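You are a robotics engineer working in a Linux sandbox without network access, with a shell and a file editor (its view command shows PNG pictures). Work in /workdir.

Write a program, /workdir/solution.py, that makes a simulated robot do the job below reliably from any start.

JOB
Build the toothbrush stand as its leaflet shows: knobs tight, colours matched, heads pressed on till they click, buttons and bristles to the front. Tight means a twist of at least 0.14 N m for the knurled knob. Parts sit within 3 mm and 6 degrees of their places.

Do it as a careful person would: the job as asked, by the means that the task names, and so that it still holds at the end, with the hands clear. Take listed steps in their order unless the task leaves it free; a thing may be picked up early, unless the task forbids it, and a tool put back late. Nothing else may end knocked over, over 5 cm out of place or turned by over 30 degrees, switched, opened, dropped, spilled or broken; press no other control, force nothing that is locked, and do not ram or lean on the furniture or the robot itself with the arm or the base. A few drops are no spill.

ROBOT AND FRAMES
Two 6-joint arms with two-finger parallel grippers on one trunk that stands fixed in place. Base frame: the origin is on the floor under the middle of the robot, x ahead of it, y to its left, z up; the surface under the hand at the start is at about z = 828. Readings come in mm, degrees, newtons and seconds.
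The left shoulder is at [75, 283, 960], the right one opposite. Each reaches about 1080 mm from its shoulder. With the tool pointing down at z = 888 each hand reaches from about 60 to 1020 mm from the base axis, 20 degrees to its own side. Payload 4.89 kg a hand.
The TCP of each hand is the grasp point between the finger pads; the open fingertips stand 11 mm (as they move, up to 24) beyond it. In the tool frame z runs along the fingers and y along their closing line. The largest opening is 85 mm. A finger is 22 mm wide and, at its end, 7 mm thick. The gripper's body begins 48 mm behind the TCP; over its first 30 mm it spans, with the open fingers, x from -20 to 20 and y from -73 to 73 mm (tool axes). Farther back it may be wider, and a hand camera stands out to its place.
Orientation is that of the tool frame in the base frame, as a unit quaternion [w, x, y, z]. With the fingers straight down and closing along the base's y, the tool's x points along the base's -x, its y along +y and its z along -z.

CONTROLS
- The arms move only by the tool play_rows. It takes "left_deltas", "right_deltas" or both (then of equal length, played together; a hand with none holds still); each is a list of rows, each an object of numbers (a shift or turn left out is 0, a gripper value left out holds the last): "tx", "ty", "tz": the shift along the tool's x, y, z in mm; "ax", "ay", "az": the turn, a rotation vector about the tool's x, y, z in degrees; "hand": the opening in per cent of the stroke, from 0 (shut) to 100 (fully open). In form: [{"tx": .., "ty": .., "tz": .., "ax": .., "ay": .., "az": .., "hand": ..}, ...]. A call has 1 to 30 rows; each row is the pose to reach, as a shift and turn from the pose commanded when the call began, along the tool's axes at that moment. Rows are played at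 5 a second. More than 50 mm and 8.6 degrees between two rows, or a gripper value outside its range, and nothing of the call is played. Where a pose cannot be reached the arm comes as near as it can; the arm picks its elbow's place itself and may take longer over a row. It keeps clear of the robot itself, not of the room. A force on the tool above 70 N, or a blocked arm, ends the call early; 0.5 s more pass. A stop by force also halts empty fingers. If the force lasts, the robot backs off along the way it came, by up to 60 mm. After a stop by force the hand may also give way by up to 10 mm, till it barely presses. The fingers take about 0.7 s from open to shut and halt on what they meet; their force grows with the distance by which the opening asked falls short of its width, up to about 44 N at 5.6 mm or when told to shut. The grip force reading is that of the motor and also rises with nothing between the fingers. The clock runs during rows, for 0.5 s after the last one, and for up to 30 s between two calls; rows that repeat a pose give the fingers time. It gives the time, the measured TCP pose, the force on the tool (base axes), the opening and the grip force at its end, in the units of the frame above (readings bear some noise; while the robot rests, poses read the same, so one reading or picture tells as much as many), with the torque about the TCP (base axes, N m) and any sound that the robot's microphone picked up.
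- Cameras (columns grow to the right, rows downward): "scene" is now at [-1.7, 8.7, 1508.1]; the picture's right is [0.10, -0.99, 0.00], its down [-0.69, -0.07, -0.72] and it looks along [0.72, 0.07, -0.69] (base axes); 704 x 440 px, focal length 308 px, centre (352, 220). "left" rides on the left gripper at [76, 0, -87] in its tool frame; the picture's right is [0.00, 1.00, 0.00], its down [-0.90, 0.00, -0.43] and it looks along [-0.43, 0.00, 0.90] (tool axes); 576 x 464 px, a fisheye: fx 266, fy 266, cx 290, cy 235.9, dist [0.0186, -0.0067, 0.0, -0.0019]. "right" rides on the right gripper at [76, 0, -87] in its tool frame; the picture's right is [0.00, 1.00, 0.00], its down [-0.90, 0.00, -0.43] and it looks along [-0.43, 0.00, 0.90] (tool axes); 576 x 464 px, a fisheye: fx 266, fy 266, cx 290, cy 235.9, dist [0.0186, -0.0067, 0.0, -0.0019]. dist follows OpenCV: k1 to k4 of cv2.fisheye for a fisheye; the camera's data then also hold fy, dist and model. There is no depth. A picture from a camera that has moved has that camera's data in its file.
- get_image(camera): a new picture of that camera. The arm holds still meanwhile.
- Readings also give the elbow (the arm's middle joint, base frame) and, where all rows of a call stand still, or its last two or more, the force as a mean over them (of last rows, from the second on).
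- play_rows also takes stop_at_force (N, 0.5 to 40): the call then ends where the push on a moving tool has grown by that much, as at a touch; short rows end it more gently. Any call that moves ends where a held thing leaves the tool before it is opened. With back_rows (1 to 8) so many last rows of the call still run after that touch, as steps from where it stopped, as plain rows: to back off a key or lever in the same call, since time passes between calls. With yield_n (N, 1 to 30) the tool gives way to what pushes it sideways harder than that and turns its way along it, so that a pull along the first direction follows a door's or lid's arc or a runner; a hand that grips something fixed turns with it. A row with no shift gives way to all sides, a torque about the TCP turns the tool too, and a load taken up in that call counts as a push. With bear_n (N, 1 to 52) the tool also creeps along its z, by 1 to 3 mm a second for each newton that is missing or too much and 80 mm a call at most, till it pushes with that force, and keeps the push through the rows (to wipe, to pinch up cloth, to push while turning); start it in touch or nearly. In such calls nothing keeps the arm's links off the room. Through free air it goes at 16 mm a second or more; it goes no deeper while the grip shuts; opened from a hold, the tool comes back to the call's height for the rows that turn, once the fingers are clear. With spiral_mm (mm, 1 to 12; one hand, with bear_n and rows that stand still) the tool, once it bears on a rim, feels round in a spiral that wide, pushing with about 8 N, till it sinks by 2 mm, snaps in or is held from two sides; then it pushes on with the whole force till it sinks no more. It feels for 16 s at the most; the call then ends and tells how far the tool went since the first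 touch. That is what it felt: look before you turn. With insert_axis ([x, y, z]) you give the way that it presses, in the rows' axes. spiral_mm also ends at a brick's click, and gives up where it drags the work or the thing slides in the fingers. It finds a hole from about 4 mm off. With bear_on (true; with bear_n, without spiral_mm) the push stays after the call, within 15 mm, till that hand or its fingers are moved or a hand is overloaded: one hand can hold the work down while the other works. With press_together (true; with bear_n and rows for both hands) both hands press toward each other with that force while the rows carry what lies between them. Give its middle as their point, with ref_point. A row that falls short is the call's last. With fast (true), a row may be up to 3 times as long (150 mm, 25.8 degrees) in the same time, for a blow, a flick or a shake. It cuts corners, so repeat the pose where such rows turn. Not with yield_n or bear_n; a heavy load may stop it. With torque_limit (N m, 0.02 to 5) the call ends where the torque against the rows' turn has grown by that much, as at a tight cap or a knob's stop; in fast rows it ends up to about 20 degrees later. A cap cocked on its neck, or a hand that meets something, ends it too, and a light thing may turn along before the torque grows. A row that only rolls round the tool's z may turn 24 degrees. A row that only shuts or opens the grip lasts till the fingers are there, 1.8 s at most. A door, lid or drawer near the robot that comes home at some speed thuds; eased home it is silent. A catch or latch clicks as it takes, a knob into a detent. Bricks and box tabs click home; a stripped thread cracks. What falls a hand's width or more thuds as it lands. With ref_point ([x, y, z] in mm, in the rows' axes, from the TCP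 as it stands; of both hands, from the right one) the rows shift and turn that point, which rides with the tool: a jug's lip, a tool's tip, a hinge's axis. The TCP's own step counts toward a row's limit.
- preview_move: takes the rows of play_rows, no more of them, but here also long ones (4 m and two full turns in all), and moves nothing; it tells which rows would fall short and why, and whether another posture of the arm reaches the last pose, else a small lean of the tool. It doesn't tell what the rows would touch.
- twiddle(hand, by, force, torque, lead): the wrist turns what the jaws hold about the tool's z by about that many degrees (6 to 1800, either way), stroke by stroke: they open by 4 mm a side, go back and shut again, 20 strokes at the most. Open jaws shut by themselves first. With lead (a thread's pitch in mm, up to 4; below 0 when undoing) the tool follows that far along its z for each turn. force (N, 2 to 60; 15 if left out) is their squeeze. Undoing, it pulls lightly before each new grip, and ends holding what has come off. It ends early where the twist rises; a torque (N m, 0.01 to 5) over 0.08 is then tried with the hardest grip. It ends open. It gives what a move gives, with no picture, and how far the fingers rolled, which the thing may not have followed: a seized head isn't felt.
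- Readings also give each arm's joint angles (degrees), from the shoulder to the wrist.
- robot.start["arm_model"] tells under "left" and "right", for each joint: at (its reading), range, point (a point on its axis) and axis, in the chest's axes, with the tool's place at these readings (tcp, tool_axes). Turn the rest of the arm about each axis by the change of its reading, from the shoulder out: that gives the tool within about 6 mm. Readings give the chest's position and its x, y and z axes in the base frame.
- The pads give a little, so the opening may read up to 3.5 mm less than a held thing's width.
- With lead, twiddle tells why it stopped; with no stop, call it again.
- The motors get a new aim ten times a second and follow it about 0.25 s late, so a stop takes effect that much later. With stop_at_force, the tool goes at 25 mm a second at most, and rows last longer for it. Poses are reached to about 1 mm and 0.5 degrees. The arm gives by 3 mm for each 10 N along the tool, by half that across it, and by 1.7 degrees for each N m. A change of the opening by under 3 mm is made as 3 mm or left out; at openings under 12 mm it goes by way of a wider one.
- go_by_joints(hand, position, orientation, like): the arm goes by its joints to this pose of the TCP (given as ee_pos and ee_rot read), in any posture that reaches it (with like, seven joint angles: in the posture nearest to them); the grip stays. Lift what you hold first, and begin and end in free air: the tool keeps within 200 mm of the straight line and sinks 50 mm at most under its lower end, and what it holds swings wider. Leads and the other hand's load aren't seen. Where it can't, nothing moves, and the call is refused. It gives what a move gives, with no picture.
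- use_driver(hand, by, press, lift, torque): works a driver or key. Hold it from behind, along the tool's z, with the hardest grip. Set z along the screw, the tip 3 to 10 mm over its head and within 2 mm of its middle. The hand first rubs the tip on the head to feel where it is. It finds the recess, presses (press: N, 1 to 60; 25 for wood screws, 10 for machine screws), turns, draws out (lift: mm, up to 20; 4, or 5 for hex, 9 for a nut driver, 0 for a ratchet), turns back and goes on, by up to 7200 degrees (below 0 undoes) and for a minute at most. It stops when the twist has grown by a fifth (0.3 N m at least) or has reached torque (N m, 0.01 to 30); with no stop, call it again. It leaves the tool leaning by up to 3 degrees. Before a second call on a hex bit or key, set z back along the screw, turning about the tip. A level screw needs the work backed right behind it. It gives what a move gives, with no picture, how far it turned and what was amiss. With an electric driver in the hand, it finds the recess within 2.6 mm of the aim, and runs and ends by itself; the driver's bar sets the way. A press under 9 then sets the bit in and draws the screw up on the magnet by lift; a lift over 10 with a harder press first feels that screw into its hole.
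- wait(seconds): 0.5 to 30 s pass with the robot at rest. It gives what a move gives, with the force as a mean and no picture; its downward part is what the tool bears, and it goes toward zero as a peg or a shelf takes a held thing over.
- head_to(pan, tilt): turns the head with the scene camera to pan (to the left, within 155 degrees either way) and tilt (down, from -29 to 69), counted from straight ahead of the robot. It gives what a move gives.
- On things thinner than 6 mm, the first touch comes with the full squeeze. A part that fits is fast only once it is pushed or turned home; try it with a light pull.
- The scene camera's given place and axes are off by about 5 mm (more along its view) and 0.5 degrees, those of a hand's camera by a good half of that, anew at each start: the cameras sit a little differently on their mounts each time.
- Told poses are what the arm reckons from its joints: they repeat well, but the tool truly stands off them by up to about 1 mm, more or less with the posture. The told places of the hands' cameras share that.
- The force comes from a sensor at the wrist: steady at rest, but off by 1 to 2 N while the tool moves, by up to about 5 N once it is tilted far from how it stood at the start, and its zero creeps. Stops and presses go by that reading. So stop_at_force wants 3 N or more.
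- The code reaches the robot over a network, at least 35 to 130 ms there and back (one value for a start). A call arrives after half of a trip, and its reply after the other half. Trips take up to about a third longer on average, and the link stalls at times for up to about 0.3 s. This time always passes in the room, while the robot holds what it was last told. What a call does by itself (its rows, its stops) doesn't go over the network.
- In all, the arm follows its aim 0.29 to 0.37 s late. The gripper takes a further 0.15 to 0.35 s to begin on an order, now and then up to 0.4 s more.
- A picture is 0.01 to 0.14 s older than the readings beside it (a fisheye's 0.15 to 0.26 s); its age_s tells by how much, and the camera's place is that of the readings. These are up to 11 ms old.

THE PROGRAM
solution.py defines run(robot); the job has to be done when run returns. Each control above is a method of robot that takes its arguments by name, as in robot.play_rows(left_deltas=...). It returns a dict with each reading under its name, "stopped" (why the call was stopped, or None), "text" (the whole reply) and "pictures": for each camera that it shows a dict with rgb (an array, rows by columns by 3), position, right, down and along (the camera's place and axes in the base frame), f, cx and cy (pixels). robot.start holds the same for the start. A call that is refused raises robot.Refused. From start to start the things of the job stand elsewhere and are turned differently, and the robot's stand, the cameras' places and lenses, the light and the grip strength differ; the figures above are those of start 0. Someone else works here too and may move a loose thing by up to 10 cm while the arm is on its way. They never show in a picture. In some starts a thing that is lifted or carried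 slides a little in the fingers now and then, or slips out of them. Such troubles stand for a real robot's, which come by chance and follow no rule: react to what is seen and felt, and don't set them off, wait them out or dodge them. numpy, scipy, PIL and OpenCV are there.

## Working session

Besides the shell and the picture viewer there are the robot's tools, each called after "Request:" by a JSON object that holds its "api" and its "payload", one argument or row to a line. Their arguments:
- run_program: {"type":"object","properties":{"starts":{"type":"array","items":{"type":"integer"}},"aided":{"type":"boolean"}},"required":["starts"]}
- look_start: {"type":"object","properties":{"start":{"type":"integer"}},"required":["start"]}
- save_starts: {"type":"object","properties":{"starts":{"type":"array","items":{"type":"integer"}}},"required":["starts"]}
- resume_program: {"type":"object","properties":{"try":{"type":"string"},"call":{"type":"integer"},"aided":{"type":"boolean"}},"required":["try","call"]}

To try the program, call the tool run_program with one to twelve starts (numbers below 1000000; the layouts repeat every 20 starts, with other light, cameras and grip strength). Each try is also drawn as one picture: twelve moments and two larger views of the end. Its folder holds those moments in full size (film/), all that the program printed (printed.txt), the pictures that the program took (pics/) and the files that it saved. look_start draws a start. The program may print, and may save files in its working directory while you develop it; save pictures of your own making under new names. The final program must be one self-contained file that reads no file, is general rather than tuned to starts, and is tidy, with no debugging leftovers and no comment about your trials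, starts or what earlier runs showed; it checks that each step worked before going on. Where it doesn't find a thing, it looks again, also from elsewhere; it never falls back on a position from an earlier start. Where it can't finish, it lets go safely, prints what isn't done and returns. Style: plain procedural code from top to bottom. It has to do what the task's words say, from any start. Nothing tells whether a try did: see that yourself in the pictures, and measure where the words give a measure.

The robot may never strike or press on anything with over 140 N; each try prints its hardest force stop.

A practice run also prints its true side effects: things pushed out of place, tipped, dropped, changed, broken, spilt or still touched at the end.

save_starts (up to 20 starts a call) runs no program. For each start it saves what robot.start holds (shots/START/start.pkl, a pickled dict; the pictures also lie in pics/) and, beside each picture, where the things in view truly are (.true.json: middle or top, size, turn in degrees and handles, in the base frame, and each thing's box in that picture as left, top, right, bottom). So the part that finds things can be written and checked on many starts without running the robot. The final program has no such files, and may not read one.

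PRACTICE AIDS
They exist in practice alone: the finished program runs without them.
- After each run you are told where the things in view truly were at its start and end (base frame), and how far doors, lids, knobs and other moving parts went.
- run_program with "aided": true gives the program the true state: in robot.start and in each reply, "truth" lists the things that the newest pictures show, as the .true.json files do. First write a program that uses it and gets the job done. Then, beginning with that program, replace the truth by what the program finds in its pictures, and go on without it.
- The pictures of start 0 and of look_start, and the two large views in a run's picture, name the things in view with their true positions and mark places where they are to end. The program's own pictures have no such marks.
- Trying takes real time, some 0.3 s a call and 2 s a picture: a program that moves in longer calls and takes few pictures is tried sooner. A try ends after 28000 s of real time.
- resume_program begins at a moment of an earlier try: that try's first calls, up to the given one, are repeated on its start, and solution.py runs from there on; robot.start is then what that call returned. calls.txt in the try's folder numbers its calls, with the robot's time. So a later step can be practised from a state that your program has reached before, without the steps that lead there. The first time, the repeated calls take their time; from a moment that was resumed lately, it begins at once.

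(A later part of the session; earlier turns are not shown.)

```bash
cd /workdir && cat src/b_arm.py src/c_move.py
```

```text
# ---------------------------------------------------------------- arm and room model

def arm_shape(hand, pose):
    """Returns the reach to spare (below 0: out of reach) and balls that cover the arm."""
    axes, shoulder = tool_axes(pose), state["shoulder"][hand]
    side = 1.0 if hand == "left" else -1.0
    wrist = pose[:3] - TOOL * axes[:, 2]
    out = wrist - shoulder
    radius = max(np.hypot(out[0], out[1]), ARM_OFFSET + 1)
    azimuth = np.degrees(np.arctan2(out[1], out[0]) + side * np.arcsin(ARM_OFFSET / radius))
    normal = heading(azimuth + 90)
    link = np.cross(axes[:, 2], normal)
    link /= np.linalg.norm(link)
    knuckle = wrist - WRIST * link
    forearm_end = knuckle + side * ARM_OFFSET * normal
    span = forearm_end - shoulder
    length = np.linalg.norm(span)
    roll = np.degrees(np.arctan2(link @ axes[:, 1], -link @ axes[:, 0]))
    roll = abs(pose[3] - azimuth + wrap(-roll - pose[3] + azimuth))
    spare = min(UPPER_ARM + FOREARM - 6 - length, length - 250, 5 * (170 - roll))
    foot = min((length ** 2 + UPPER_ARM ** 2 - FOREARM ** 2) / (2 * length), UPPER_ARM)
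    elbow = shoulder + (span * foot + np.cross(span, normal) * np.sqrt(UPPER_ARM ** 2 - foot ** 2)) / length
    centres = [wrist, knuckle, (knuckle + forearm_end) / 2]
    centres += [forearm_end + (elbow - forearm_end) * k for k in (0, 0.15, 0.3, 0.45)]
    return spare, np.c_[centres, np.full(len(centres), 52.0)]


def fingertip(opening):
    """How far the fingertips stand beyond the TCP."""
    return np.sqrt(57.15 ** 2 - (opening / 2 - 5.4) ** 2) - 32.6


def gripper_shape(opening):
    """Balls (x, y, z, radius) that cover the gripper, in the tool frame."""
    opening = round(opening)
    if opening not in state["shapes"]:
        half, tip = opening / 2, fingertip(opening)
        knee = np.array([57 + 0.11 * opening, -64 - 0.28 * opening])
        rods = [  # from (y, z), to (y, z), radius, half width
            ((half + 3.5, tip - 3.5), (half + 3.5, tip - 36), 3.5, 8),
            ((half + 9, tip - 9), (half + 9, tip - 36), 4, 6),
            ((half + 9, tip - 43), (half + 27, tip - 51), 6.5, 9),
            ((half + 27, tip - 51), knee, 6.5, 9),
            ((half + 8, tip - 46), (14, -80), 6, 14),
            (knee, (30, -84), 6.5, 3),
            ((6, -59), (32, -84), 10, 11),
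        ]
        balls = []
        for start, end, radius, width in rods:
            count = int(np.hypot(*np.subtract(end, start)) / radius) + 2
            for y, z in np.linspace(start, end, count):
                balls += [(x, s * y, z, radius) for x in (-width, 0, width) for s in (-1, 1)]
        balls += [(x, y, -110, 12) for x in (-27, 0, 27) for y in (-20, 20)]
        balls += [(0, 0, z, 41) for z in (-125, -150, -175, -200)]
        balls += [(-46, y, z, 13) for y in (-9, 9) for z in (-92, -105, -118)]
        balls += [(78, 0, -100, 21), (55, 0, -114, 11)]
        state["shapes"][opening] = np.array(balls, float)
    return state["shapes"][opening]


def block(centre, half, yaw=0.0, corner=0.0, axes=None):
    """An obstacle: a box whose upright edges may be rounded."""
    axes = yaw_axes(yaw) if axes is None else axes
    return np.r_[centre, axes.ravel(), half, corner]


def post(foot, radius, height, axes=np.eye(3)):
    return block(foot + axes[:, 2] * height / 2, (radius, radius, height / 2), corner=radius, axes=axes)


def distances(points, blocks):
    """Signed distance of each point (columns) from each block (rows)."""
    local = np.abs((points[None] - blocks[:, None, :3]) @ blocks[:, 3:12].reshape(-1, 3, 3))
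    corner = blocks[:, None, 15]
    beyond = local - blocks[:, None, 12:15]
    flat = beyond[..., :2] + corner[..., None]
    side = np.linalg.norm(np.maximum(flat, 0), axis=2) + np.minimum(flat.max(2), 0) - corner
    top = beyond[..., 2]
    return np.hypot(np.maximum(side, 0), np.maximum(top, 0)) + np.minimum(np.maximum(side, top), 0)


def clearance(hand, pose, balls, blocks):
    """Returns the reach to spare and the least gap (30 at most) between arm, gripper or load and the blocks."""
    spare, arm = arm_shape(hand, pose)
    centres = pose[:3] + balls[:, :3] @ tool_axes(pose).T
    gap = min(30.0, (distances(arm[:, :3], blocks) - arm[:, 3]).min())
    near = blocks[distances(centres[::7], blocks).min(1) < 130]
    if len(near):
        gap = min(gap, (distances(centres, near) - balls[:, 3]).min())
    return spare, gap

# ---------------------------------------------------------------- moving

def call(name, **arguments):
    try:
        state["reply"] = getattr(state["robot"], name)(**arguments)
    except state["robot"].Refused as refusal:
        raise Trouble("the robot refused: %s" % refusal)
    return state["reply"]


def measured(hand):
    """The TCP's place and the tool's axes, as last read."""
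    reply = state["reply"]
    w, x, y, z = reply[hand + "_ee_rot"]
    return np.array(reply[hand + "_ee_pos"], float), Rotation.from_quat([x, y, z, w]).as_matrix()


def pose_of(hand):
    place, axes = measured(hand)
    joints = state["reply"][hand + "_joint angles"]
    rough = (joints[6] - joints[0]) * (1 if hand == "left" else -1)
    yaw = rough + wrap(np.degrees(np.arctan2(-axes[0, 1], axes[1, 1])) - rough)
    return make_pose(place, yaw, np.degrees(np.arctan2(-axes[:, 2] @ heading(yaw), -axes[2, 2])))


def opening_of(hand):
    return float(np.clip(state["reply"][hand + "_opening"], 0, STROKE))


def force_on(hand):
    return np.array(state["reply"][hand + "_contact_force"], float)


def make_row(shift, turn=(0, 0, 0)):
    return dict(zip(("tx", "ty", "tz", "ax", "ay", "az"), map(float, np.r_[shift, turn])))


def play(hand, rows, **options):
    return call("play_rows", **{hand + "_deltas": rows}, **options)


def play_poses(hand, poses, opening=None, **options):
    """Plays the poses as rows; returns why the arm was stopped, or None."""
    for first in range(0, len(poses), 30):
        place, axes = measured(hand)
        rows = [make_row(axes.T @ (pose[:3] - place),
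                         Rotation.from_matrix(axes.T @ tool_axes(pose)).as_rotvec(degrees=True))
                for pose in poses[first:first + 30]]
        if opening is not None:
            rows[0]["hand"] = 100 * opening / STROKE
        if play(hand, rows, **options)["stopped"]:
            return state["reply"]["stopped"]
    return None


def spaced(waypoints, step, turn=8.0):
    """Poses along the waypoints, at most a step or a turn apart."""
    waypoints = np.array(waypoints)
    legs = np.diff(waypoints, axis=0)
    lengths = np.maximum(np.linalg.norm(legs[:, :3], axis=1) / step, np.linalg.norm(legs[:, 3:], axis=1) / turn)
    poses = []
    for start, leg, length in zip(waypoints, legs, lengths):
        count = int(np.ceil(length))
        poses += [start + leg * k / count for k in range(1, count + 1)]
    return poses or [waypoints[-1]]


def glide(hand, waypoints, opening=None, step=35.0, **options):
    """Moves through the waypoints and comes to rest."""
    start = pose_of(hand)
    poses = [start] + spaced([start] + list(waypoints), step)
    if len(poses) > 3:
        poses[1:-1] = [0.7 * poses[0] + 0.3 * poses[1]] + poses[1:-1] + [0.3 * poses[-2] + 0.7 * poses[-1]]
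    stopped = play_poses(hand, poses[1:] + poses[-1:], opening, **options)
    if stopped:
        raise Trouble("the %s hand was stopped: %s" % (hand, stopped))


def shift(hand, by, step=5.0, **options):
    """Shifts the tool in a straight line; returns why it was stopped, or None."""
    by = measured(hand)[1].T @ np.asarray(by, float)
    count = int(np.clip(np.ceil(np.linalg.norm(by) / step), 1, 29))
    rows = [make_row(by * k / count) for k in range(1, count + 1)]
    return play(hand, rows + rows[-1:], **options)["stopped"]


def set_opening(hand, opening):
    """Opens or shuts the fingers; returns the opening reached."""
    play(hand, [{"hand": 100 * opening / STROKE}] * 2)
    return opening_of(hand)


def carried(hand):
    """Balls that cover what the hand holds."""
    return np.concatenate([np.zeros((0, 4))] + [load_shape(part) for part in state["parts"] if part.get("held") == hand])


def within_reach(hand, pose, spare=15.0):
    """The pose, drawn in towards the shoulder as far as the arm's reach asks."""
    pose = pose.copy()
    inward = state["shoulder"][hand][:2] - pose[:2]
    for _ in range(30):
        if arm_shape(hand, pose)[0] >= spare:
            break
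        pose[:2] += 10 * inward / np.linalg.norm(inward)
    return pose


def travel(hand, goal, opening=None):
    """Goes to the goal by a way that keeps arm, gripper and load clear of everything known."""
    start, blocks = pose_of(hand), obstacles()
    load = carried(hand)
    balls = np.r_[gripper_shape(opening_of(hand)), load]
    if opening is not None and abs(opening - opening_of(hand)) > 3:
        balls = np.r_[balls, gripper_shape(opening)]
    ends = [clearance(hand, pose, balls, blocks) for pose in (start, goal)]
    least_spare = min(0.0, ends[0][0], ends[1][0]) - 1
    ways = [[goal]]
    for height in max(start[2], goal[2]) + np.array([0, 25, 50, 80, 120, 160, 220]):
        above = [within_reach(hand, raised(pose, height - pose[2]), 3) for pose in (start, goal)]
        middle = (above[0] + above[1]) / 2
        middle[:2] += 0.2 * (state["shoulder"][hand][:2] * (1, 0) - middle[:2])
        ways += [above + [goal], [above[0], middle, above[1], goal]]
    best = (-np.inf, None)
    for way in ways:
        worst = np.inf
        for pose in spaced([start] + way, 16, 8):
            spare, gap = clearance(hand, pose, balls, blocks)
            wanted = min([25.0] + [end[1] + 0.15 * np.linalg.norm(pose[:3] - at[:3])
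                                   for end, at in zip(ends, (start, goal))])
            worst = min(worst, gap - wanted, -100 if spare < least_spare else np.inf)
            if worst <= best[0]:
                break
        if worst > best[0]:
            best = (worst, way)
        if best[0] > -1:
            break
    if best[0] < -18:
        raise Trouble("no clear way for the %s hand" % hand)
    glide(hand, best[1], opening, 35 if len(load) else 45)
```

```bash
cd /workdir && cat src/d_see.py
```

```text
# ---------------------------------------------------------------- pictures

def make_view(picture):
    axes = np.stack([picture["right"], picture["down"], picture["along"]], 1)
    rgb = picture["rgb"].astype(np.float32) / 255
    view = {"rgb": rgb, "told": (np.array(picture["position"], float), axes),
            "focal": np.array([picture["f"], picture.get("fy", picture["f"])]),
            "centre": np.array([picture["cx"], picture["cy"]]),
            "dist": picture["dist"] if picture.get("model") == "fisheye" else None,
            "free": np.ones(rgb.shape[:2], np.float32)}
    return mounted(view, np.zeros(6))


def mounted(view, error):
    """The view with its camera shifted and turned on its mount by the given error."""
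    place, axes = view["told"]
    return dict(view, place=place + axes @ error[:3],
                axes=axes @ Rotation.from_rotvec(error[3:], degrees=True).as_matrix())


def project(view, points):
    local = (np.asarray(points) - view["place"]) @ view["axes"]
    if view["dist"] is None:
        scale = 1 / np.maximum(local[..., 2], 1e-3)
    else:
        radius = np.hypot(local[..., 0], local[..., 1]) + 1e-9
        angle = np.minimum(np.arctan2(radius, local[..., 2]), 1.6)
        scale = angle * np.polyval(np.r_[view["dist"][::-1], 1], angle ** 2) / radius
    return view["centre"] + view["focal"] * local[..., :2] * scale[..., None]


def sample(view, points, layer="rgb"):
    """What the picture, or its layer of a named colour, shows at a grid (rows by columns by 3) of points."""
    if layer not in view:
        view[layer] = shade(view["rgb"], layer).astype(np.float32)
    pixels = project(view, points).astype(np.float32)
    mode = cv2.INTER_CUBIC if layer == "rgb" else cv2.INTER_LINEAR
    return cv2.remap(view[layer], pixels[..., 0], pixels[..., 1], mode)


def cover(view, centres, radii):
    """Marks the pixels that the given balls hide."""
    ranges = np.linalg.norm(centres - view["place"], axis=1)
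    for pixel, radius, distance in zip(project(view, centres), radii, ranges):
        if distance > 1.5 * radius:
            size = view["focal"][0] * np.arcsin(radius / distance)
            cv2.circle(view["free"], (int(pixel[0]), int(pixel[1])), int(size + 1), 0.0, -1)


def hand_view(hand, picture):
    view = mounted(make_view(picture), state["mount"][hand])
    view["tool"] = place, axes = measured(hand)
    rows, columns = np.indices(view["free"].shape)
    view["free"][np.hypot(columns - view["centre"][0], rows - view["centre"][1]) > 1.06 * view["focal"][0]] = 0
    balls = gripper_shape(opening_of(hand))
    balls = balls[balls[:, 0] < 40]
    cover(view, place + balls[:, :3] @ axes.T, balls[:, 3])
    return view


def look(camera):
    picture = state["robot"].get_image(camera=camera)["pictures"][camera]
    return make_view(picture) if camera == "scene" else hand_view(camera, picture)


def level_grid(centre, half_x, half_y, cell):
    """Points of a level plane; rows run along x and columns along y."""
    x, y = np.meshgrid(np.arange(-half_x, half_x + cell / 2, cell),
                       np.arange(-half_y, half_y + cell / 2, cell), indexing="ij")
    return np.stack([x, y, 0 * x], -1) + centre


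def shade(rgb, name):
    """From 0 to 1: how well the pixels fit a named colour."""
    hue, saturation, value = np.moveaxis(cv2.cvtColor(np.clip(rgb, 1e-3, 1).astype(np.float32), cv2.COLOR_RGB2HSV), -1, 0)
    if name == "black":
        return np.clip((0.24 - value) / 0.08, 0, 1)
    if name == "grey":
        return np.clip((0.32 - saturation) / 0.1, 0, 1) * np.clip((value - 0.15) / 0.06, 0, 1)
    if name == "white":
        return np.clip((0.30 - saturation) / 0.1, 0, 1) * np.clip((value - 0.40) / 0.15, 0, 1)
    middle, tolerance, least = HUES[name]
    least = least * (1 - 0.3 * np.clip((value - 0.9) / 0.08, 0, 1))  # glare bleaches colours
    return (np.clip((tolerance - np.abs(wrap(hue - middle))) / 4 + 0.5, 0, 1)
            * np.clip((saturation - least) / 0.1 + 0.5, 0, 1) * np.clip((value - 0.06) / 0.05, 0, 1))


def smooth(layer, sigma):
    return cv2.GaussianBlur(layer.astype(np.float32), (0, 0), sigma)


def match(grid, probes, yaws):
    """Finds a pattern on a level grid. A probe is (layer, along, across); returns place, yaw, mean."""
    cell = grid[1, 0, 0] - grid[0, 0, 0]
    pad = int(max(np.hypot(along, across) for _, along, across in probes) / cell) + 2
    padded = {id(layer): np.pad(layer, pad) for layer, _, _ in probes}
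    rows, columns = grid.shape[:2]
    best = (None, 0.0, -np.inf)
    for yaw in yaws:
        total = np.zeros((rows, columns), np.float32)
        for layer, along, across in probes:
            i, j = np.round((along * heading(yaw) + across * heading(yaw + 90))[:2] / cell).astype(int) + pad
            total += padded[id(layer)][i:i + rows, j:j + columns]
        if total.max() / len(probes) > best[2]:
            best = (grid.reshape(-1, 3)[total.argmax()].copy(), float(yaw), total.max() / len(probes))
    return best


# ---------------------------------------------------------------- fitting outlines
# An outline is a list of strands: (points, tangents, outward, colour inside, colour outside or None).
# Inside, "dark" stands for anything darker than what lies outside, and None for anything unlike it.

EDGE_BLEED = 0.5  # by how much a coloured shape may look swollen or shrunk

def circle(centre, radius, count, axes=np.eye(3)):
    """Points, tangents and outward directions of a circle about the third of the axes."""
    angles = np.arange(count) * 2 * np.pi / count
    outward = np.outer(np.cos(angles), axes[:, 0]) + np.outer(np.sin(angles), axes[:, 1])
    return centre + radius * outward, np.cross(axes[:, 2], outward), outward


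def find_edges(view, strand, reach):
    """Looks across a strand for its edge in the picture.

    Returns the directions searched, how far off the edge lies, where it was found and where
    the strand is in sight at all.
    """
    points, tangents, outward, inside, outside = strand
    normals = unit(np.cross(tangents, points - view["place"]))
    normals *= np.sign((normals * outward).sum(1, keepdims=True) + 1e-9)
    step = np.linalg.norm(points - view["place"], axis=1).mean() / view["focal"][0] / 4
    half = int(reach / step) + 1
    steps = np.arange(-half - 14, half + 15) * step
    grid = points[:, None] + normals[:, None] * steps[None, :, None]
    rgb = cv2.blur(sample(view, grid), (3, 1))
    tried, rows = np.arange(14, 2 * half + 15), np.arange(len(points))[:, None]
    step_over = rgb[:, tried + 5] - rgb[:, tried - 5]
    if inside in ("dark", None):
        contrast = step_over.mean(2) if inside else np.linalg.norm(step_over, axis=2)
        merit = np.ones_like(contrast)
    else:
        within = cv2.blur(shade(rgb, inside).astype(np.float32), (9, 1))
        beyond = 1 - within if outside is None else cv2.blur(shade(rgb, outside).astype(np.float32), (9, 1))
        contrast = np.linalg.norm(step_over, axis=2)
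        merit = within[:, tried - 7] * beyond[:, tried + 7]
    best = ((merit * np.minimum(contrast, 0.3)) * (1 - 0.3 * np.abs(steps[tried]) / reach)).argmax(1)[:, None]
    near = best + 14 + np.arange(-9, 10)
    light = np.maximum(rgb, 0) ** 1.6  # the lens blurs light, not pixel values
    change = light[rows, best + 24] - light[rows, best + 4]
    slope = ((light[rows, near + 1] - light[rows, near - 1]) * change).sum(2)
    weight = np.maximum(slope - 0.4 * slope.max(1, keepdims=True), 0) + 1e-9
    in_sight = sample(view, points[None], "free")[0] > 0.5
    found = in_sight & (merit[rows, best][:, 0] > 0.3) & (contrast[rows, best][:, 0] > 0.04)
    return normals, (weight * steps[near]).sum(1) / weight.sum(1), found, in_sight


def fit_outline(views, outline, at, axes, play, reaches, frame=np.eye(3)):
    """Shifts and turns a thing till outline(view, at, axes) lies on the edges in the views.

    play tells how far it may well shift along, and turn about, the axes of the frame.
    Returns its place, its axes, the share of the outline in sight that fits, and how many points do.
    """
    firmness = 1 / np.maximum(np.r_[play[:3], np.radians(play[3:]), EDGE_BLEED], 1e-4) ** 2
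    total = np.zeros(7)
    for reach in reaches:
        rows, misses, pixel, sighted = [], [], [], 0
        for view in views:
            for strand in outline(view, at, axes):
                if len(strand[0]):
                    normals, offsets, found, in_sight = find_edges(view, strand, reach)
                    bleeds = np.full(len(found), strand[3] not in ("dark", None))
                    rows.append(np.c_[normals @ frame, np.cross(strand[0] - at, normals) @ frame, bleeds][found])
                    misses.append(offsets[found])
                    pixel.append(np.linalg.norm(strand[0][found] - view["place"], axis=1) / view["focal"][0])
                    sighted += in_sight.sum()
        if sum(map(len, misses)) < 6:
            return at, axes, 0.0, 0
        rows, misses, pixel = np.concatenate(rows), np.concatenate(misses), np.concatenate(pixel)
        move = np.zeros(7)
        for scale in (1.0, 0.5, 0.3, 0.2, 0.2):
            weight = 1 / (1 + ((misses - rows @ move) / np.maximum(scale * reach, 0.4 * pixel)) ** 2) / pixel ** 2
            move = np.linalg.solve(rows.T @ (weight[:, None] * rows) + np.diag(firmness),
                                   rows.T @ (weight * misses) - firmness * total)
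        total[:6] += move[:6]
        at, axes = at + frame @ move[:3], Rotation.from_rotvec(frame @ move[3:6]).as_matrix() @ axes
    fitting = int((np.abs(misses - rows @ move) < 0.25 + 0.7 * pixel).sum())
    return at, axes, fitting / sighted, fitting


def plate_outline(view, at, axes):
    """The plate's edges: of each wall the upper or the lower one, whichever borders on the background."""
    sides = [((along, side * 24.0, 0), (1, 0, 0), (0, side, 0)) for along in range(-112, 113, 7) for side in (-1, 1)]
    sides += [((side * 120.0, across, 0), (0, 1, 0), (side, 0, 0)) for across in range(-18, 19, 3) for side in (-1, 1)]
    for along in DISCS:
        rim, tangents, outward = circle(np.array([along, 0, 0]), PLATE_HOLE, 24)
        sides += list(zip(rim, tangents, -outward))
    points, tangents, outward = np.moveaxis(np.array(sides, float), 1, 0) @ axes.T
    hidden = ((view["place"] - at - points) * outward).sum(1) < 0
    return [(at + points[which] + height * axes[:, 2], tangents[which], outward[which], colour, None)
            for which, height, colour in ((hidden, SIZE["plate"][1], "bamboo"), (~hidden, 0, "brown"))]


def stand_outline(view, at, axes):
    """The discs on the base, or the plate once it hides them."""
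    if parts_of("plate", placed=True):
        return plate_outline(view, at + SIZE["spacer"][1] * axes[:, 2], axes)
    return [circle(at + along * axes[:, 0], DISC_RADIUS, 48, axes) + (colour, "grey")
            for along, colour in zip(DISCS, state["base"]["colours"])]


def limbs(view, at, axes, profile, lowest):
    """The two edges along which a turned shape bends out of sight."""
    profile, axis, sight = np.array(profile, float), axes[:, 2], view["place"] - at
    heights = np.linspace(lowest + 2, profile[-1, 0] - 2, 20)
    radii = np.interp(heights, *profile.T)
    slopes = np.interp(heights + 0.5, *profile.T) - np.interp(heights - 0.5, *profile.T)
    aside = sight - (sight @ axis) * axis
    cosine = (radii - slopes * (heights - sight @ axis)) / (np.linalg.norm(aside) + 1e-6)
    shown = np.tile(np.abs(cosine) < 1, 2)
    heights, radii, slopes, cosine = (np.tile(row, 2)[shown, None] for row in (heights, radii, slopes, cosine))
    sides = np.repeat([-1, 1], 20)[shown, None]
    outward = cosine * unit(aside) + sides * np.sqrt(1 - cosine ** 2) * np.cross(axis, unit(aside))
    return at + heights * axis + radii * outward, axis + slopes * outward, outward


def arc(view, at, axes, height, radius, near, way=0):
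    """The near or the far part of a circle round a turned shape; outward is along its axis if way is given."""
    points, tangents, outward = circle(at + height * axes[:, 2], radius, 36, axes)
    keep = (((view["place"] - points) * outward).sum(1) > 0) == near
    return points[keep], tangents[keep], (0 * outward + way * axes[:, 2] if way else outward)[keep]


def outline_of(part):
    """The function that gives a part's outline as seen in a view."""
    kind, colour = part["kind"], part.get("colour", "teal")
    radius, height = SIZE[kind]

    def outline(view, at, axes):
        seen = view, at, axes
        if kind == "spacer":
            top = at + height * axes[:, 2]
            return [circle(top, 7.8, 32, axes) + (None, None), circle(top, 4.0, 16, axes) + ("dark", None)]
        if kind == "knob":
            return [arc(*seen, height, 9.0, False) + ("grey", None)]
        whole = kind != "handle" or part.get("held") or not upright(part)
        strands = [limbs(*seen, PROFILE[kind], 10 * (kind == "handle") if whole else 66) + (colour, None)]
        if kind == "beaker":
            strands += [arc(*seen, height, radius, False) + (colour, None), arc(*seen, 0, radius, True, -1) + (colour, None)]
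        if kind == "head":
            strands.append(arc(*seen, 1.8, 5.8, True, -1) + (colour, None))
        if kind == "handle":
            strands.append(arc(*seen, 129.2, 9.6, True, 1) + (colour, "grey"))
            if not part.get("topped"):
                strands.append(arc(*seen, 130.6, 9.2, False) + ("grey", None))
            if whole:
                strands.append(arc(*seen, 10.4, radius, True, -1) + ("dark", None))
        return strands

    return plate_outline if kind == "plate" else outline


# ---------------------------------------------------------------- finding the base

def spot_base(view):
    """Looks for four coloured discs in a row on grey; returns the base or None."""
    grid = level_grid((720, 20, state["table"] + BASE_THICK), 330, 480, 3.0)
    rgb, free = sample(view, grid), sample(view, grid, "free")
    colours = {name: smooth(shade(rgb, name) * free, 2) for name in COLOURS}
    coloured, grey = np.max(list(colours.values()), 0), smooth(shade(rgb, "grey") * free, 1)
    probes = [(coloured, along + dx, dy) for along in DISCS for dx, dy in ((-8, 0), (8, 0), (0, -8), (0, 8))]
    probes += [(grey, along, across) for along in (-100, -45, 0, 45, 100, 140, 180) for across in (-30, 30)]
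    at, yaw, score = match(grid, probes, range(0, 360, 2))
    base = {"at": at, "yaw": wrap(yaw)}
    spots = [np.round((at + along * heading(yaw) - grid[0, 0])[:2] / 3).astype(int) for along in DISCS]
    spots = np.clip(spots, 0, np.array(grey.shape) - 1)
    base["colours"] = [max(COLOURS, key=lambda name: colours[name][i, j]) for i, j in spots]
    return base if score > 0.6 and len(set(base["colours"])) == 4 else None


def fit_mount(hand, views):
    """Finds how the camera sits on its mount, and where the base is, from views of the discs."""
    base, error = state["base"], state["mount"][hand]
    for reaches in ((8, 4, 2), (3, 1.5)):
        seen = []
        for view in views:
            view = mounted(view, error)
            for along, colour in zip(DISCS, base["colours"]):
                centre, _, _, count = fit_outline(
                    [view], lambda view, at, axes: [circle(at, DISC_RADIUS, 48) + (colour, "grey")],
                    on_base(along), np.eye(3), (20, 20, 10, 0, 0, 0), reaches)
                if count > 32:
                    seen.append((view, along, project(view, centre)))
        if len(seen) < 2.5 * len(views):
            return False

        def misses(q):
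            pixels = [project(mounted(view, q[4:]), q[:3] + along * heading(q[3])) - pixel
                      for view, along, pixel in seen]
            return np.r_[np.ravel(pixels), q[4:7] * 0.1, q[7:] * 1.0]

        fit = least_squares(misses, np.r_[base["at"], base["yaw"], error], loss="soft_l1", f_scale=0.3)
        base["at"], base["yaw"], error = fit.x[:3], fit.x[3], fit.x[4:]
    if np.percentile(np.abs(fit.fun), 90) > 0.7:
        return False
    state["mount"][hand] = error
    state["table"] = base["at"][2] - BASE_THICK
    return True
```

```bash
cd /workdir && cat src/e_world.py src/f_find.py
```

```text
# ---------------------------------------------------------------- what stands where
# A part is a dict: kind, colour, at (the middle of its foot), axes (x along the stand's row, z its
# own axis) and, as the job goes on, held (by which hand), grip, seat and placed.

def parts_of(kind, **having):
    return [part for part in state["parts"]
            if part["kind"] == kind and all(part.get(key, False) == value for key, value in having.items())]


def part_blocks(part):
    radius, height = SIZE[part["kind"]]
    at, axes = part["at"], part["axes"]
    if part["kind"] == "plate":
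        return [block(at + axes[:, 2] * height / 2, (120, radius, height / 2), axes=axes)]
    if part["kind"] == "handle":
        return [post(at, radius, 116, axes), post(at, 11, 130, axes), post(at, 2.5, height, axes)]
    if part["kind"] == "head":
        return [post(at, radius, height, axes), block(at + axes @ (0, -6, 61), (7, 5, 7), axes=axes)]
    return [post(at, radius, height, axes)]


def load_shape(part):
    """Balls that cover a held part, in the tool frame."""
    radius, height = SIZE[part["kind"]]
    if part["kind"] == "plate":
        points, radius = [(x, y, 4) for x in range(-115, 116, 10) for y in (-19, 0, 19)], 5.0
    else:
        points = [(0, 0, z) for z in np.linspace(0.7 * radius, height - radius, int(height / radius) + 1)]
    offset, axes = part["grip"]
    return np.c_[offset + np.array(points) @ axes.T, np.full(len(points), radius)]


def base_block():
    return block(on_base(36, -BASE_THICK / 2), (162, 45, BASE_THICK / 2), state["base"]["yaw"])


def floor_under(points):
    """The height of the counter, tray floor or base under the points."""
    flat = np.reshape(points, (-1, 3)) * (1, 1, 0) + UP * (state["table"] + 1)
    floor = np.full(len(flat), state["table"])
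    supports = [(block(tray["at"], TRAY_HALF + (50,), tray["yaw"]), TRAY_FLOOR) for tray in state["trays"].values()]
    for support, height in supports + [(base_block(), BASE_THICK)]:
        floor[distances(flat, support[None])[0] < 0] = state["table"] + height
    return floor.reshape(np.shape(points)[:-1])


BEHIND_TRAY = {"left": ((-65, 265), (235, 100, 215)), "right": ((110, 190), (190, 50, 90))}


def obstacles(without=()):
    """What the hands keep clear of: all that is known, and the room behind and beside the trays."""
    table = state["table"]
    blocks = [block((900, 0, table - 200), (520, 1500, 200))]
    if "base" in state:
        blocks += [base_block(), post(on_base(RING), 32, 5)] + [post(on_base(along), 3, ROD_HEIGHT) for along in RODS]
        blocks += [post(on_base(along), 3, 9) for along in DISCS] + state["holders"]
    for part in state["parts"]:
        if "at" in part and not part.get("held") and not any(part is other for other in without):
            blocks += part_blocks(part)
    for hand, tray in state["trays"].items():
        axes = yaw_axes(tray["yaw"])
        for centre, half in (((-128, 0), (2, 100, TRAY_RIM)), ((128, 0), (2, 100, TRAY_RIM)),
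                             ((0, -98), (130, 2, TRAY_RIM)), ((0, 98), (130, 2, TRAY_RIM)),
                             ((0, 0), TRAY_HALF + (TRAY_FLOOR,)), ((0, 330), (320, 100, 215)), BEHIND_TRAY[hand]):
            blocks.append(block(tray["at"] + axes[:, :2] @ centre, half, axes=axes))
        if "room" in tray:  # the leaflet leans back beside this tray
            leaning = axes @ Rotation.from_euler("x", 90 - LEAFLET_LEAN, degrees=True).as_matrix()
            middle = tray["at"] + axes @ (-200 - tray["room"], -130, 0) + leaning @ (0, 148, -90)
            blocks.append(block(middle, (200, 148, 90), axes=leaning))
    return np.array(blocks)


def park(hand):
    travel(hand, make_pose((380, 400 if hand == "left" else -400, state["table"] + 320), 0))


def use(hand):
    """Gets the other hand out of the way."""
    if state["working"] != hand:
        park("right" if hand == "left" else "left")
        state["working"] = hand


def viewpoint(hand, point, distance, yaw, tilt=0.0):
    """A free pose within reach whose tool points at the point from about that far away."""
    pose = make_pose(point, yaw, tilt)
    pose[:3] -= distance * tool_axes(pose)[:, 2]
    blocks = obstacles()
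    balls = np.r_[gripper_shape(STROKE), carried(hand)]
    for height in range(0, 260, 15):
        tried = within_reach(hand, raised(pose, height), 25)
        if clearance(hand, tried, balls, blocks)[1] > 22:
            break
    return tried


def look_around(hand, point, looks):
    """Views of a point; each look is a yaw (inwards for either hand), a tilt and a distance."""
    use(hand)
    views = []
    for yaw, tilt, distance in looks:
        pose = viewpoint(hand, point, distance, yaw if hand == "left" else -yaw, tilt)
        travel(hand, pose, None if len(carried(hand)) else STROKE)
        views.append(look(hand))
    return views


# ---------------------------------------------------------------- finding the parts

def blend(views, grid, name):
    """How well the named colour fits at the grid's points, averaged over the views that see them."""
    total, seen = 0.03, 0.1
    for view in views:
        free = sample(view, grid, "free")
        total, seen = total + sample(view, grid, name) * free, seen + free
    return smooth(total / seen, 1)


def floor_grid(centre, spread, cell):
    grid = level_grid(centre, spread, spread, cell)
    grid[..., 2] = floor_under(grid)
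    return grid


def peaks(grid, score, apart, least):
    """The best few places on a grid, some way apart."""
    score, found = score.copy(), []
    while len(found) < 4 and score.max() > least:
        found.append((grid.reshape(-1, 3)[score.argmax()].copy(), score.max()))
        score[np.linalg.norm((grid - found[-1][0])[..., :2], axis=2) < apart] = -1
    return found


def spot_tray(views, near, colour):
    """A tray of the given colour."""
    grid = level_grid(np.r_[near[:2], state["table"] + TRAY_RIM - 4], 270, 300, 3.0)
    inside = blend(views, grid, colour)
    outside = 1 - inside
    rim = [(sign * TRAY_HALF[0], across, sign, 0) for sign in (-1, 1) for across in (-80, -50, -20, 10, 30)]
    rim += [(along, -TRAY_HALF[1], 0, -1) for along in range(-105, 106, 30)]
    probes = [(layer, along + out * x, across + out * y)
              for along, across, x, y in rim for layer, out in ((inside, -7), (outside, 6))]
    at, yaw, score = match(grid, probes, range(-120, -59, 2))
    return {"at": np.r_[at[:2], state["table"]], "yaw": yaw} if score > 0.7 else None


def room_beside(views, tray):
    """How far from the tray's middle the bare counter reaches on the leaflet's side."""
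    grid = level_grid(np.array([-200.0, 0, 0]), 54, 70, 2.0)[::-1]
    bare = blend(views, tray["at"] + grid @ yaw_axes(tray["yaw"]).T, "wood").mean(1)
    return -grid[np.argmax(np.r_[bare[:-1] < 0.7, True]), 0, 0] - 8


def spot_plate(views, near, spread):
    """Where the plate may be if it lies level, its foot as high as the given point."""
    grid = level_grid(near + UP * SIZE["plate"][1], spread + 130, spread + 130, 2.5)
    wood = blend(views, grid, "bamboo")
    other = 1 - wood
    probes = [(wood, along, across) for along in (-115, -92, -45, 0, 45, 92, 115) for across in (-19, 19)]
    probes += [(other, along, across) for along in (-92, -30, 30, 92) for across in (-31, 31)]
    probes += [(other, along, across) for along in (-127, 127) + DISCS for across in (-4, 4)]
    at, yaw, score = match(grid, probes, range(-180, 0, 3))
    return [(at - UP * SIZE["plate"][1], yaw_axes(yaw))] if score > 0.6 else []


def body_likeness(views, part, feet, axis):
    """How well a handle, head or beaker with its foot at each of the points fits the views."""
    profile = np.array(PROFILE[part["kind"]])
    colour = part.get("colour", "teal")
    heights = {"handle": (35, 55, 108, 122), "head": (4, 14, 26), "beaker": (8, 42, 78)}[part["kind"]]
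    total, seen = 0.0, 0.3
    for view in views:
        for height in heights:
            centres = feet + height * axis
            aside = unit(np.cross(axis, centres - view["place"]))
            inner, outer = 0.5 * np.interp(height, *profile.T) * aside, (SIZE[part["kind"]][0] + 5) * aside
            fit = sum(sample(view, centres + side * inner, colour) - 0.7 * sample(view, centres + side * outer, colour)
                      for side in (-1, 1)) / 2
            free = sample(view, centres, "free")
            total, seen = total + fit * free, seen + free
    return smooth(total / seen, 1)


def top_likeness(views, kind, feet):
    """How well the bright top of a spacer, knob or beaker with its foot at each of the points fits the views."""
    cell = feet[1, 0, 0] - feet[0, 0, 0]
    inner, outer = {"spacer": (3.9, 7.8), "knob": (-1, 9.7), "beaker": (23.5, 28.0)}[kind]
    radii = np.linalg.norm(level_grid(np.zeros(3), round(outer + 3), round(outer + 3), cell), axis=2)
    pattern = (np.clip(outer - radii + 0.5, 0, 1) * np.clip(radii - inner + 0.5, 0, 1)).astype(np.float32)
    pattern -= pattern.mean()
    tops, total, seen = feet + UP * SIZE[kind][1], 0.01, 0.04
    for view in views:
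        free, rgb = sample(view, tops, "free"), sample(view, tops)
        bright = rgb[..., 1] * sample(view, tops, "teal") if kind == "beaker" else rgb.min(2)
        total, seen = total + np.sqrt(np.clip(bright, 0, 0.75)) * free, seen + free
    picture = np.pad((total / seen).astype(np.float32), len(pattern) // 2, mode="edge")
    contrast = cv2.matchTemplate(picture, pattern, cv2.TM_CCORR) / (pattern ** 2).sum()
    return cv2.matchTemplate(picture, pattern, cv2.TM_CCOEFF_NORMED) * np.clip(contrast / 0.12, 0, 1)


def ruled_out(part, at, axes):
    """Whether the part, put there, would be inside another or where the fingers have found nothing."""
    others = [block for other in state["parts"] if other is not part and "at" in other and not other.get("held")
              for block in part_blocks(other)]
    points = at + np.outer((0.25, 0.5, 0.75), axes[:, 2]) * SIZE[part["kind"]][1]
    return ((bool(others) and distances(points, np.array(others)).min() < 1)
            or any(np.linalg.norm(points[1] - miss) < 8 for miss in part.get("missed", ())[1:]))


def find_upright(views, part, near, spread):
    """Looks for the part standing near a point; notes where it is and returns whether it was found."""
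    kind = part["kind"]
    if kind == "plate":
        guesses = spot_plate(views, near, spread)
        play = (8, 8, 15, 8, 8, 5) if part.get("fallen") and len(views) > 1 else (8, 8, 5, 0.3, 0.3, 5)
    else:
        slim = kind in ("handle", "head")
        feet = floor_grid(near, spread + SIZE[kind][0] + 4, 2.0 if slim else 1.0)
        likeness = body_likeness(views, part, feet, UP) if slim else top_likeness(views, kind, feet)
        axes = yaw_axes(yaw_of(part) if "axes" in part else -90.0)
        guesses = [(foot, axes) for foot, _ in peaks(feet, likeness, SIZE[kind][0] + 5, 0.25 if kind in PROFILE else 0.4)]
        play = (8, 8, 0, 0, 0, 0)
    for at, axes in guesses:
        if not ruled_out(part, at, axes):
            trial = dict(part, axes=axes)
            at, axes, share, _ = fit_outline(views, outline_of(trial), at, axes, play,
                                             (8, 4, 2) if kind in PROFILE or kind == "plate" else (3, 1.5))
            if share > 0.4:
                part.update(at=at, axes=axes)
                return True
    return False


def streak_likeness(views, kind, middles, direction):
    """How well the streaky shine of a spacer or knob that lies that way fits the views at each point."""
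    length, half = SIZE[kind][1], {"spacer": 5.0, "knob": 7.5}[kind]
    offsets = level_grid(np.zeros(3), length // 2 + 14, length // 2 + 14, 1.0) @ yaw_axes(direction)
    along, across = np.abs(offsets[..., 0]), np.abs(offsets[..., 1])
    zones = [(along < length / 2 - 1) & (across < half) & (side * offsets[..., 1] >= 0) & (end * offsets[..., 0] >= 0)
             for side in (-1, 1) for end in (-1, 1)]
    zones.append((np.abs(along - length / 2 - 9) < 4) & (across < half))
    zones.append((along < length / 2) & (np.abs(across - half - 9) < 2))
    total, seen = 0.0, 0.3
    for view, (slope_x, slope_y, grey, free) in zip(views, middles):
        c, s, _ = heading(direction)
        streaks = np.minimum(np.abs(slope_y * c - slope_x * s), 0.12) - 1.5 * np.minimum(np.abs(slope_x * c + slope_y * s), 0.12)
        total, seen = total + streaks * grey * free / 0.12, seen + free
    means = [cv2.filter2D((total / seen).astype(np.float32), -1, (zone / zone.sum()).astype(np.float32)) for zone in zones]
    return np.min(means[:4], 0) - np.maximum(np.max(means[4:], 0), 0)


def spot_lying(views, part, near, spread):
    """Where the part may lie on its side: its middle and the way its axis points."""
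    kind = part["kind"]
    radius, length = SIZE[kind]
    grid = floor_grid(near, spread + length / 2, 2.0 if kind in PROFILE else 1.0) + UP * radius
    if kind not in PROFILE:
        layers = []
        for view in views:
            slopes = np.gradient(smooth(np.sqrt(np.clip(sample(view, grid).mean(2), 0, 1)), 0.6))
            layers.append((*slopes, sample(view, grid, "grey"), sample(view, grid, "free")))
        directions = np.arange(0, 180, 6 if kind == "spacer" else 10)
        scores = np.array([streak_likeness(views, kind, layers, direction) for direction in directions])
        ways = directions[scores.argmax(0)].ravel()
        return [(at, ways[np.linalg.norm(grid - at, axis=2).argmin()], score)
                for at, score in peaks(grid, scores.max(0), length, 0.06)]
    heights, radii = np.array(PROFILE[kind]).T
    inside = blend(views, grid, part.get("colour", "teal"))
    outside = 1 - inside
    probes = [(outside, height - length / 2, across) for height in (-7, heights[-1] + 12) for across in (-3, 0, 3)]
    for height in np.linspace(4, heights[-1] - 4, 7):
        for side in (-1, 1):
            radius = np.interp(height, heights, radii)
            probes += [(inside, height - length / 2, side * 0.5 * radius), (outside, height - length / 2, side * (radius + 5))]
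    found = []
    for _ in range(3):
        at, direction, score = match(grid, probes, range(0, 360, 6))
        if score < 0.68:
            break
        found.append((at, direction, score))
        inside[np.linalg.norm((grid - at)[..., :2], axis=2) < length / 2] = 0
    return found


def find_lying(views, part, near, spread):
    """Looks for the part lying near a point; notes where it is and returns whether it was found."""
    kind = part["kind"]
    length = SIZE[kind][1]
    for middle, direction, _ in spot_lying(views, part, near, spread):
        axes = lying_axes(direction)
        fits = [(middle - axes[:, 2] * length / 2, axes, 1.0, 0)]
        if kind in PROFILE:
            other_end = fits[0][0] + axes[:, 2] * (PROFILE[kind][-1][0] + 2), lying_axes(direction + 180)
            fits = [fit_outline(views, outline_of(dict(part, axes=axes)), *guess, (8, 8, 6, 10, 10, 10), (8, 5, 3, 1.5))
                    for guess in (fits[0][:2], other_end)]
        at, axes, share, _ = max(fits, key=lambda fit: fit[3])
        if share > 0.45 and not ruled_out(part, at, axes):
            part.update(at=at, axes=axes)
            return True
    return False


def end_darkness(views, part, height):
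    """How dark the middle of one end of a part looks, from 0 to 1; None if no view shows that end."""
    outward = part["axes"][:, 2] * (1 if height else -1)
    centre = part["at"] + height * part["axes"][:, 2]
    points = circle(centre, 0.15 * SIZE[part["kind"]][0], 8, part["axes"])[0][None]
    around = circle(centre, 0.65 * SIZE[part["kind"]][0], 16, part["axes"])[0][None]
    if part["kind"] == "beaker":
        around = circle(middle_of(part), SIZE["beaker"][0], 16, part["axes"])[0][None]
    shares = [sample(view, points).mean() / (np.median(sample(view, around).mean(2)) + 0.02) for view in views
              if unit(view["place"] - centre) @ outward > 0.3 and sample(view, points, "free").min() > 0.5]
    return 1 - min(np.median(shares), 1) if shares else None


def facing(views, part):
    """The yaw of an upright handle or head, told by its button's label or its bristles; None if unseen."""
    handle = part["kind"] == "handle"
    ways = np.array([heading(angle) for angle in range(0, 360, 2)])
    heights = np.array([70, 75, 80, 97] if handle else [60, 61.5, 63])
    grid = part["at"] + heights[:, None, None] * UP + ways * (13.2 if handle else 10.0)
    total, seen = 0.0, 0.2
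    for view in views:
        weight = sample(view, grid, "free") * np.clip(4 * (unit(view["place"] - grid) * ways).sum(2) - 0.6, 0, 1)
        mark = sample(view, grid, "grey") * (1 - sample(view, grid, part["colour"])) if handle else sample(view, grid, "bristle")
        total, seen = total + (mark * weight).sum(0), seen + weight.sum(0)
    share = total / seen
    score = np.mean([np.roll(share, step) for step in range(-9, 10)], 0) - np.mean(
        [np.roll(share, side * step) for step in range(14, 24) for side in (-1, 1)], 0)
    if score.max() < 0.25:
        return None
    steps = score.argmax() + np.arange(-15, 16)
    weights = np.maximum(share[steps % 180] - 0.25 * score.max(), 0)
    return wrap(2 * (weights @ steps) / weights.sum() + 90)
```

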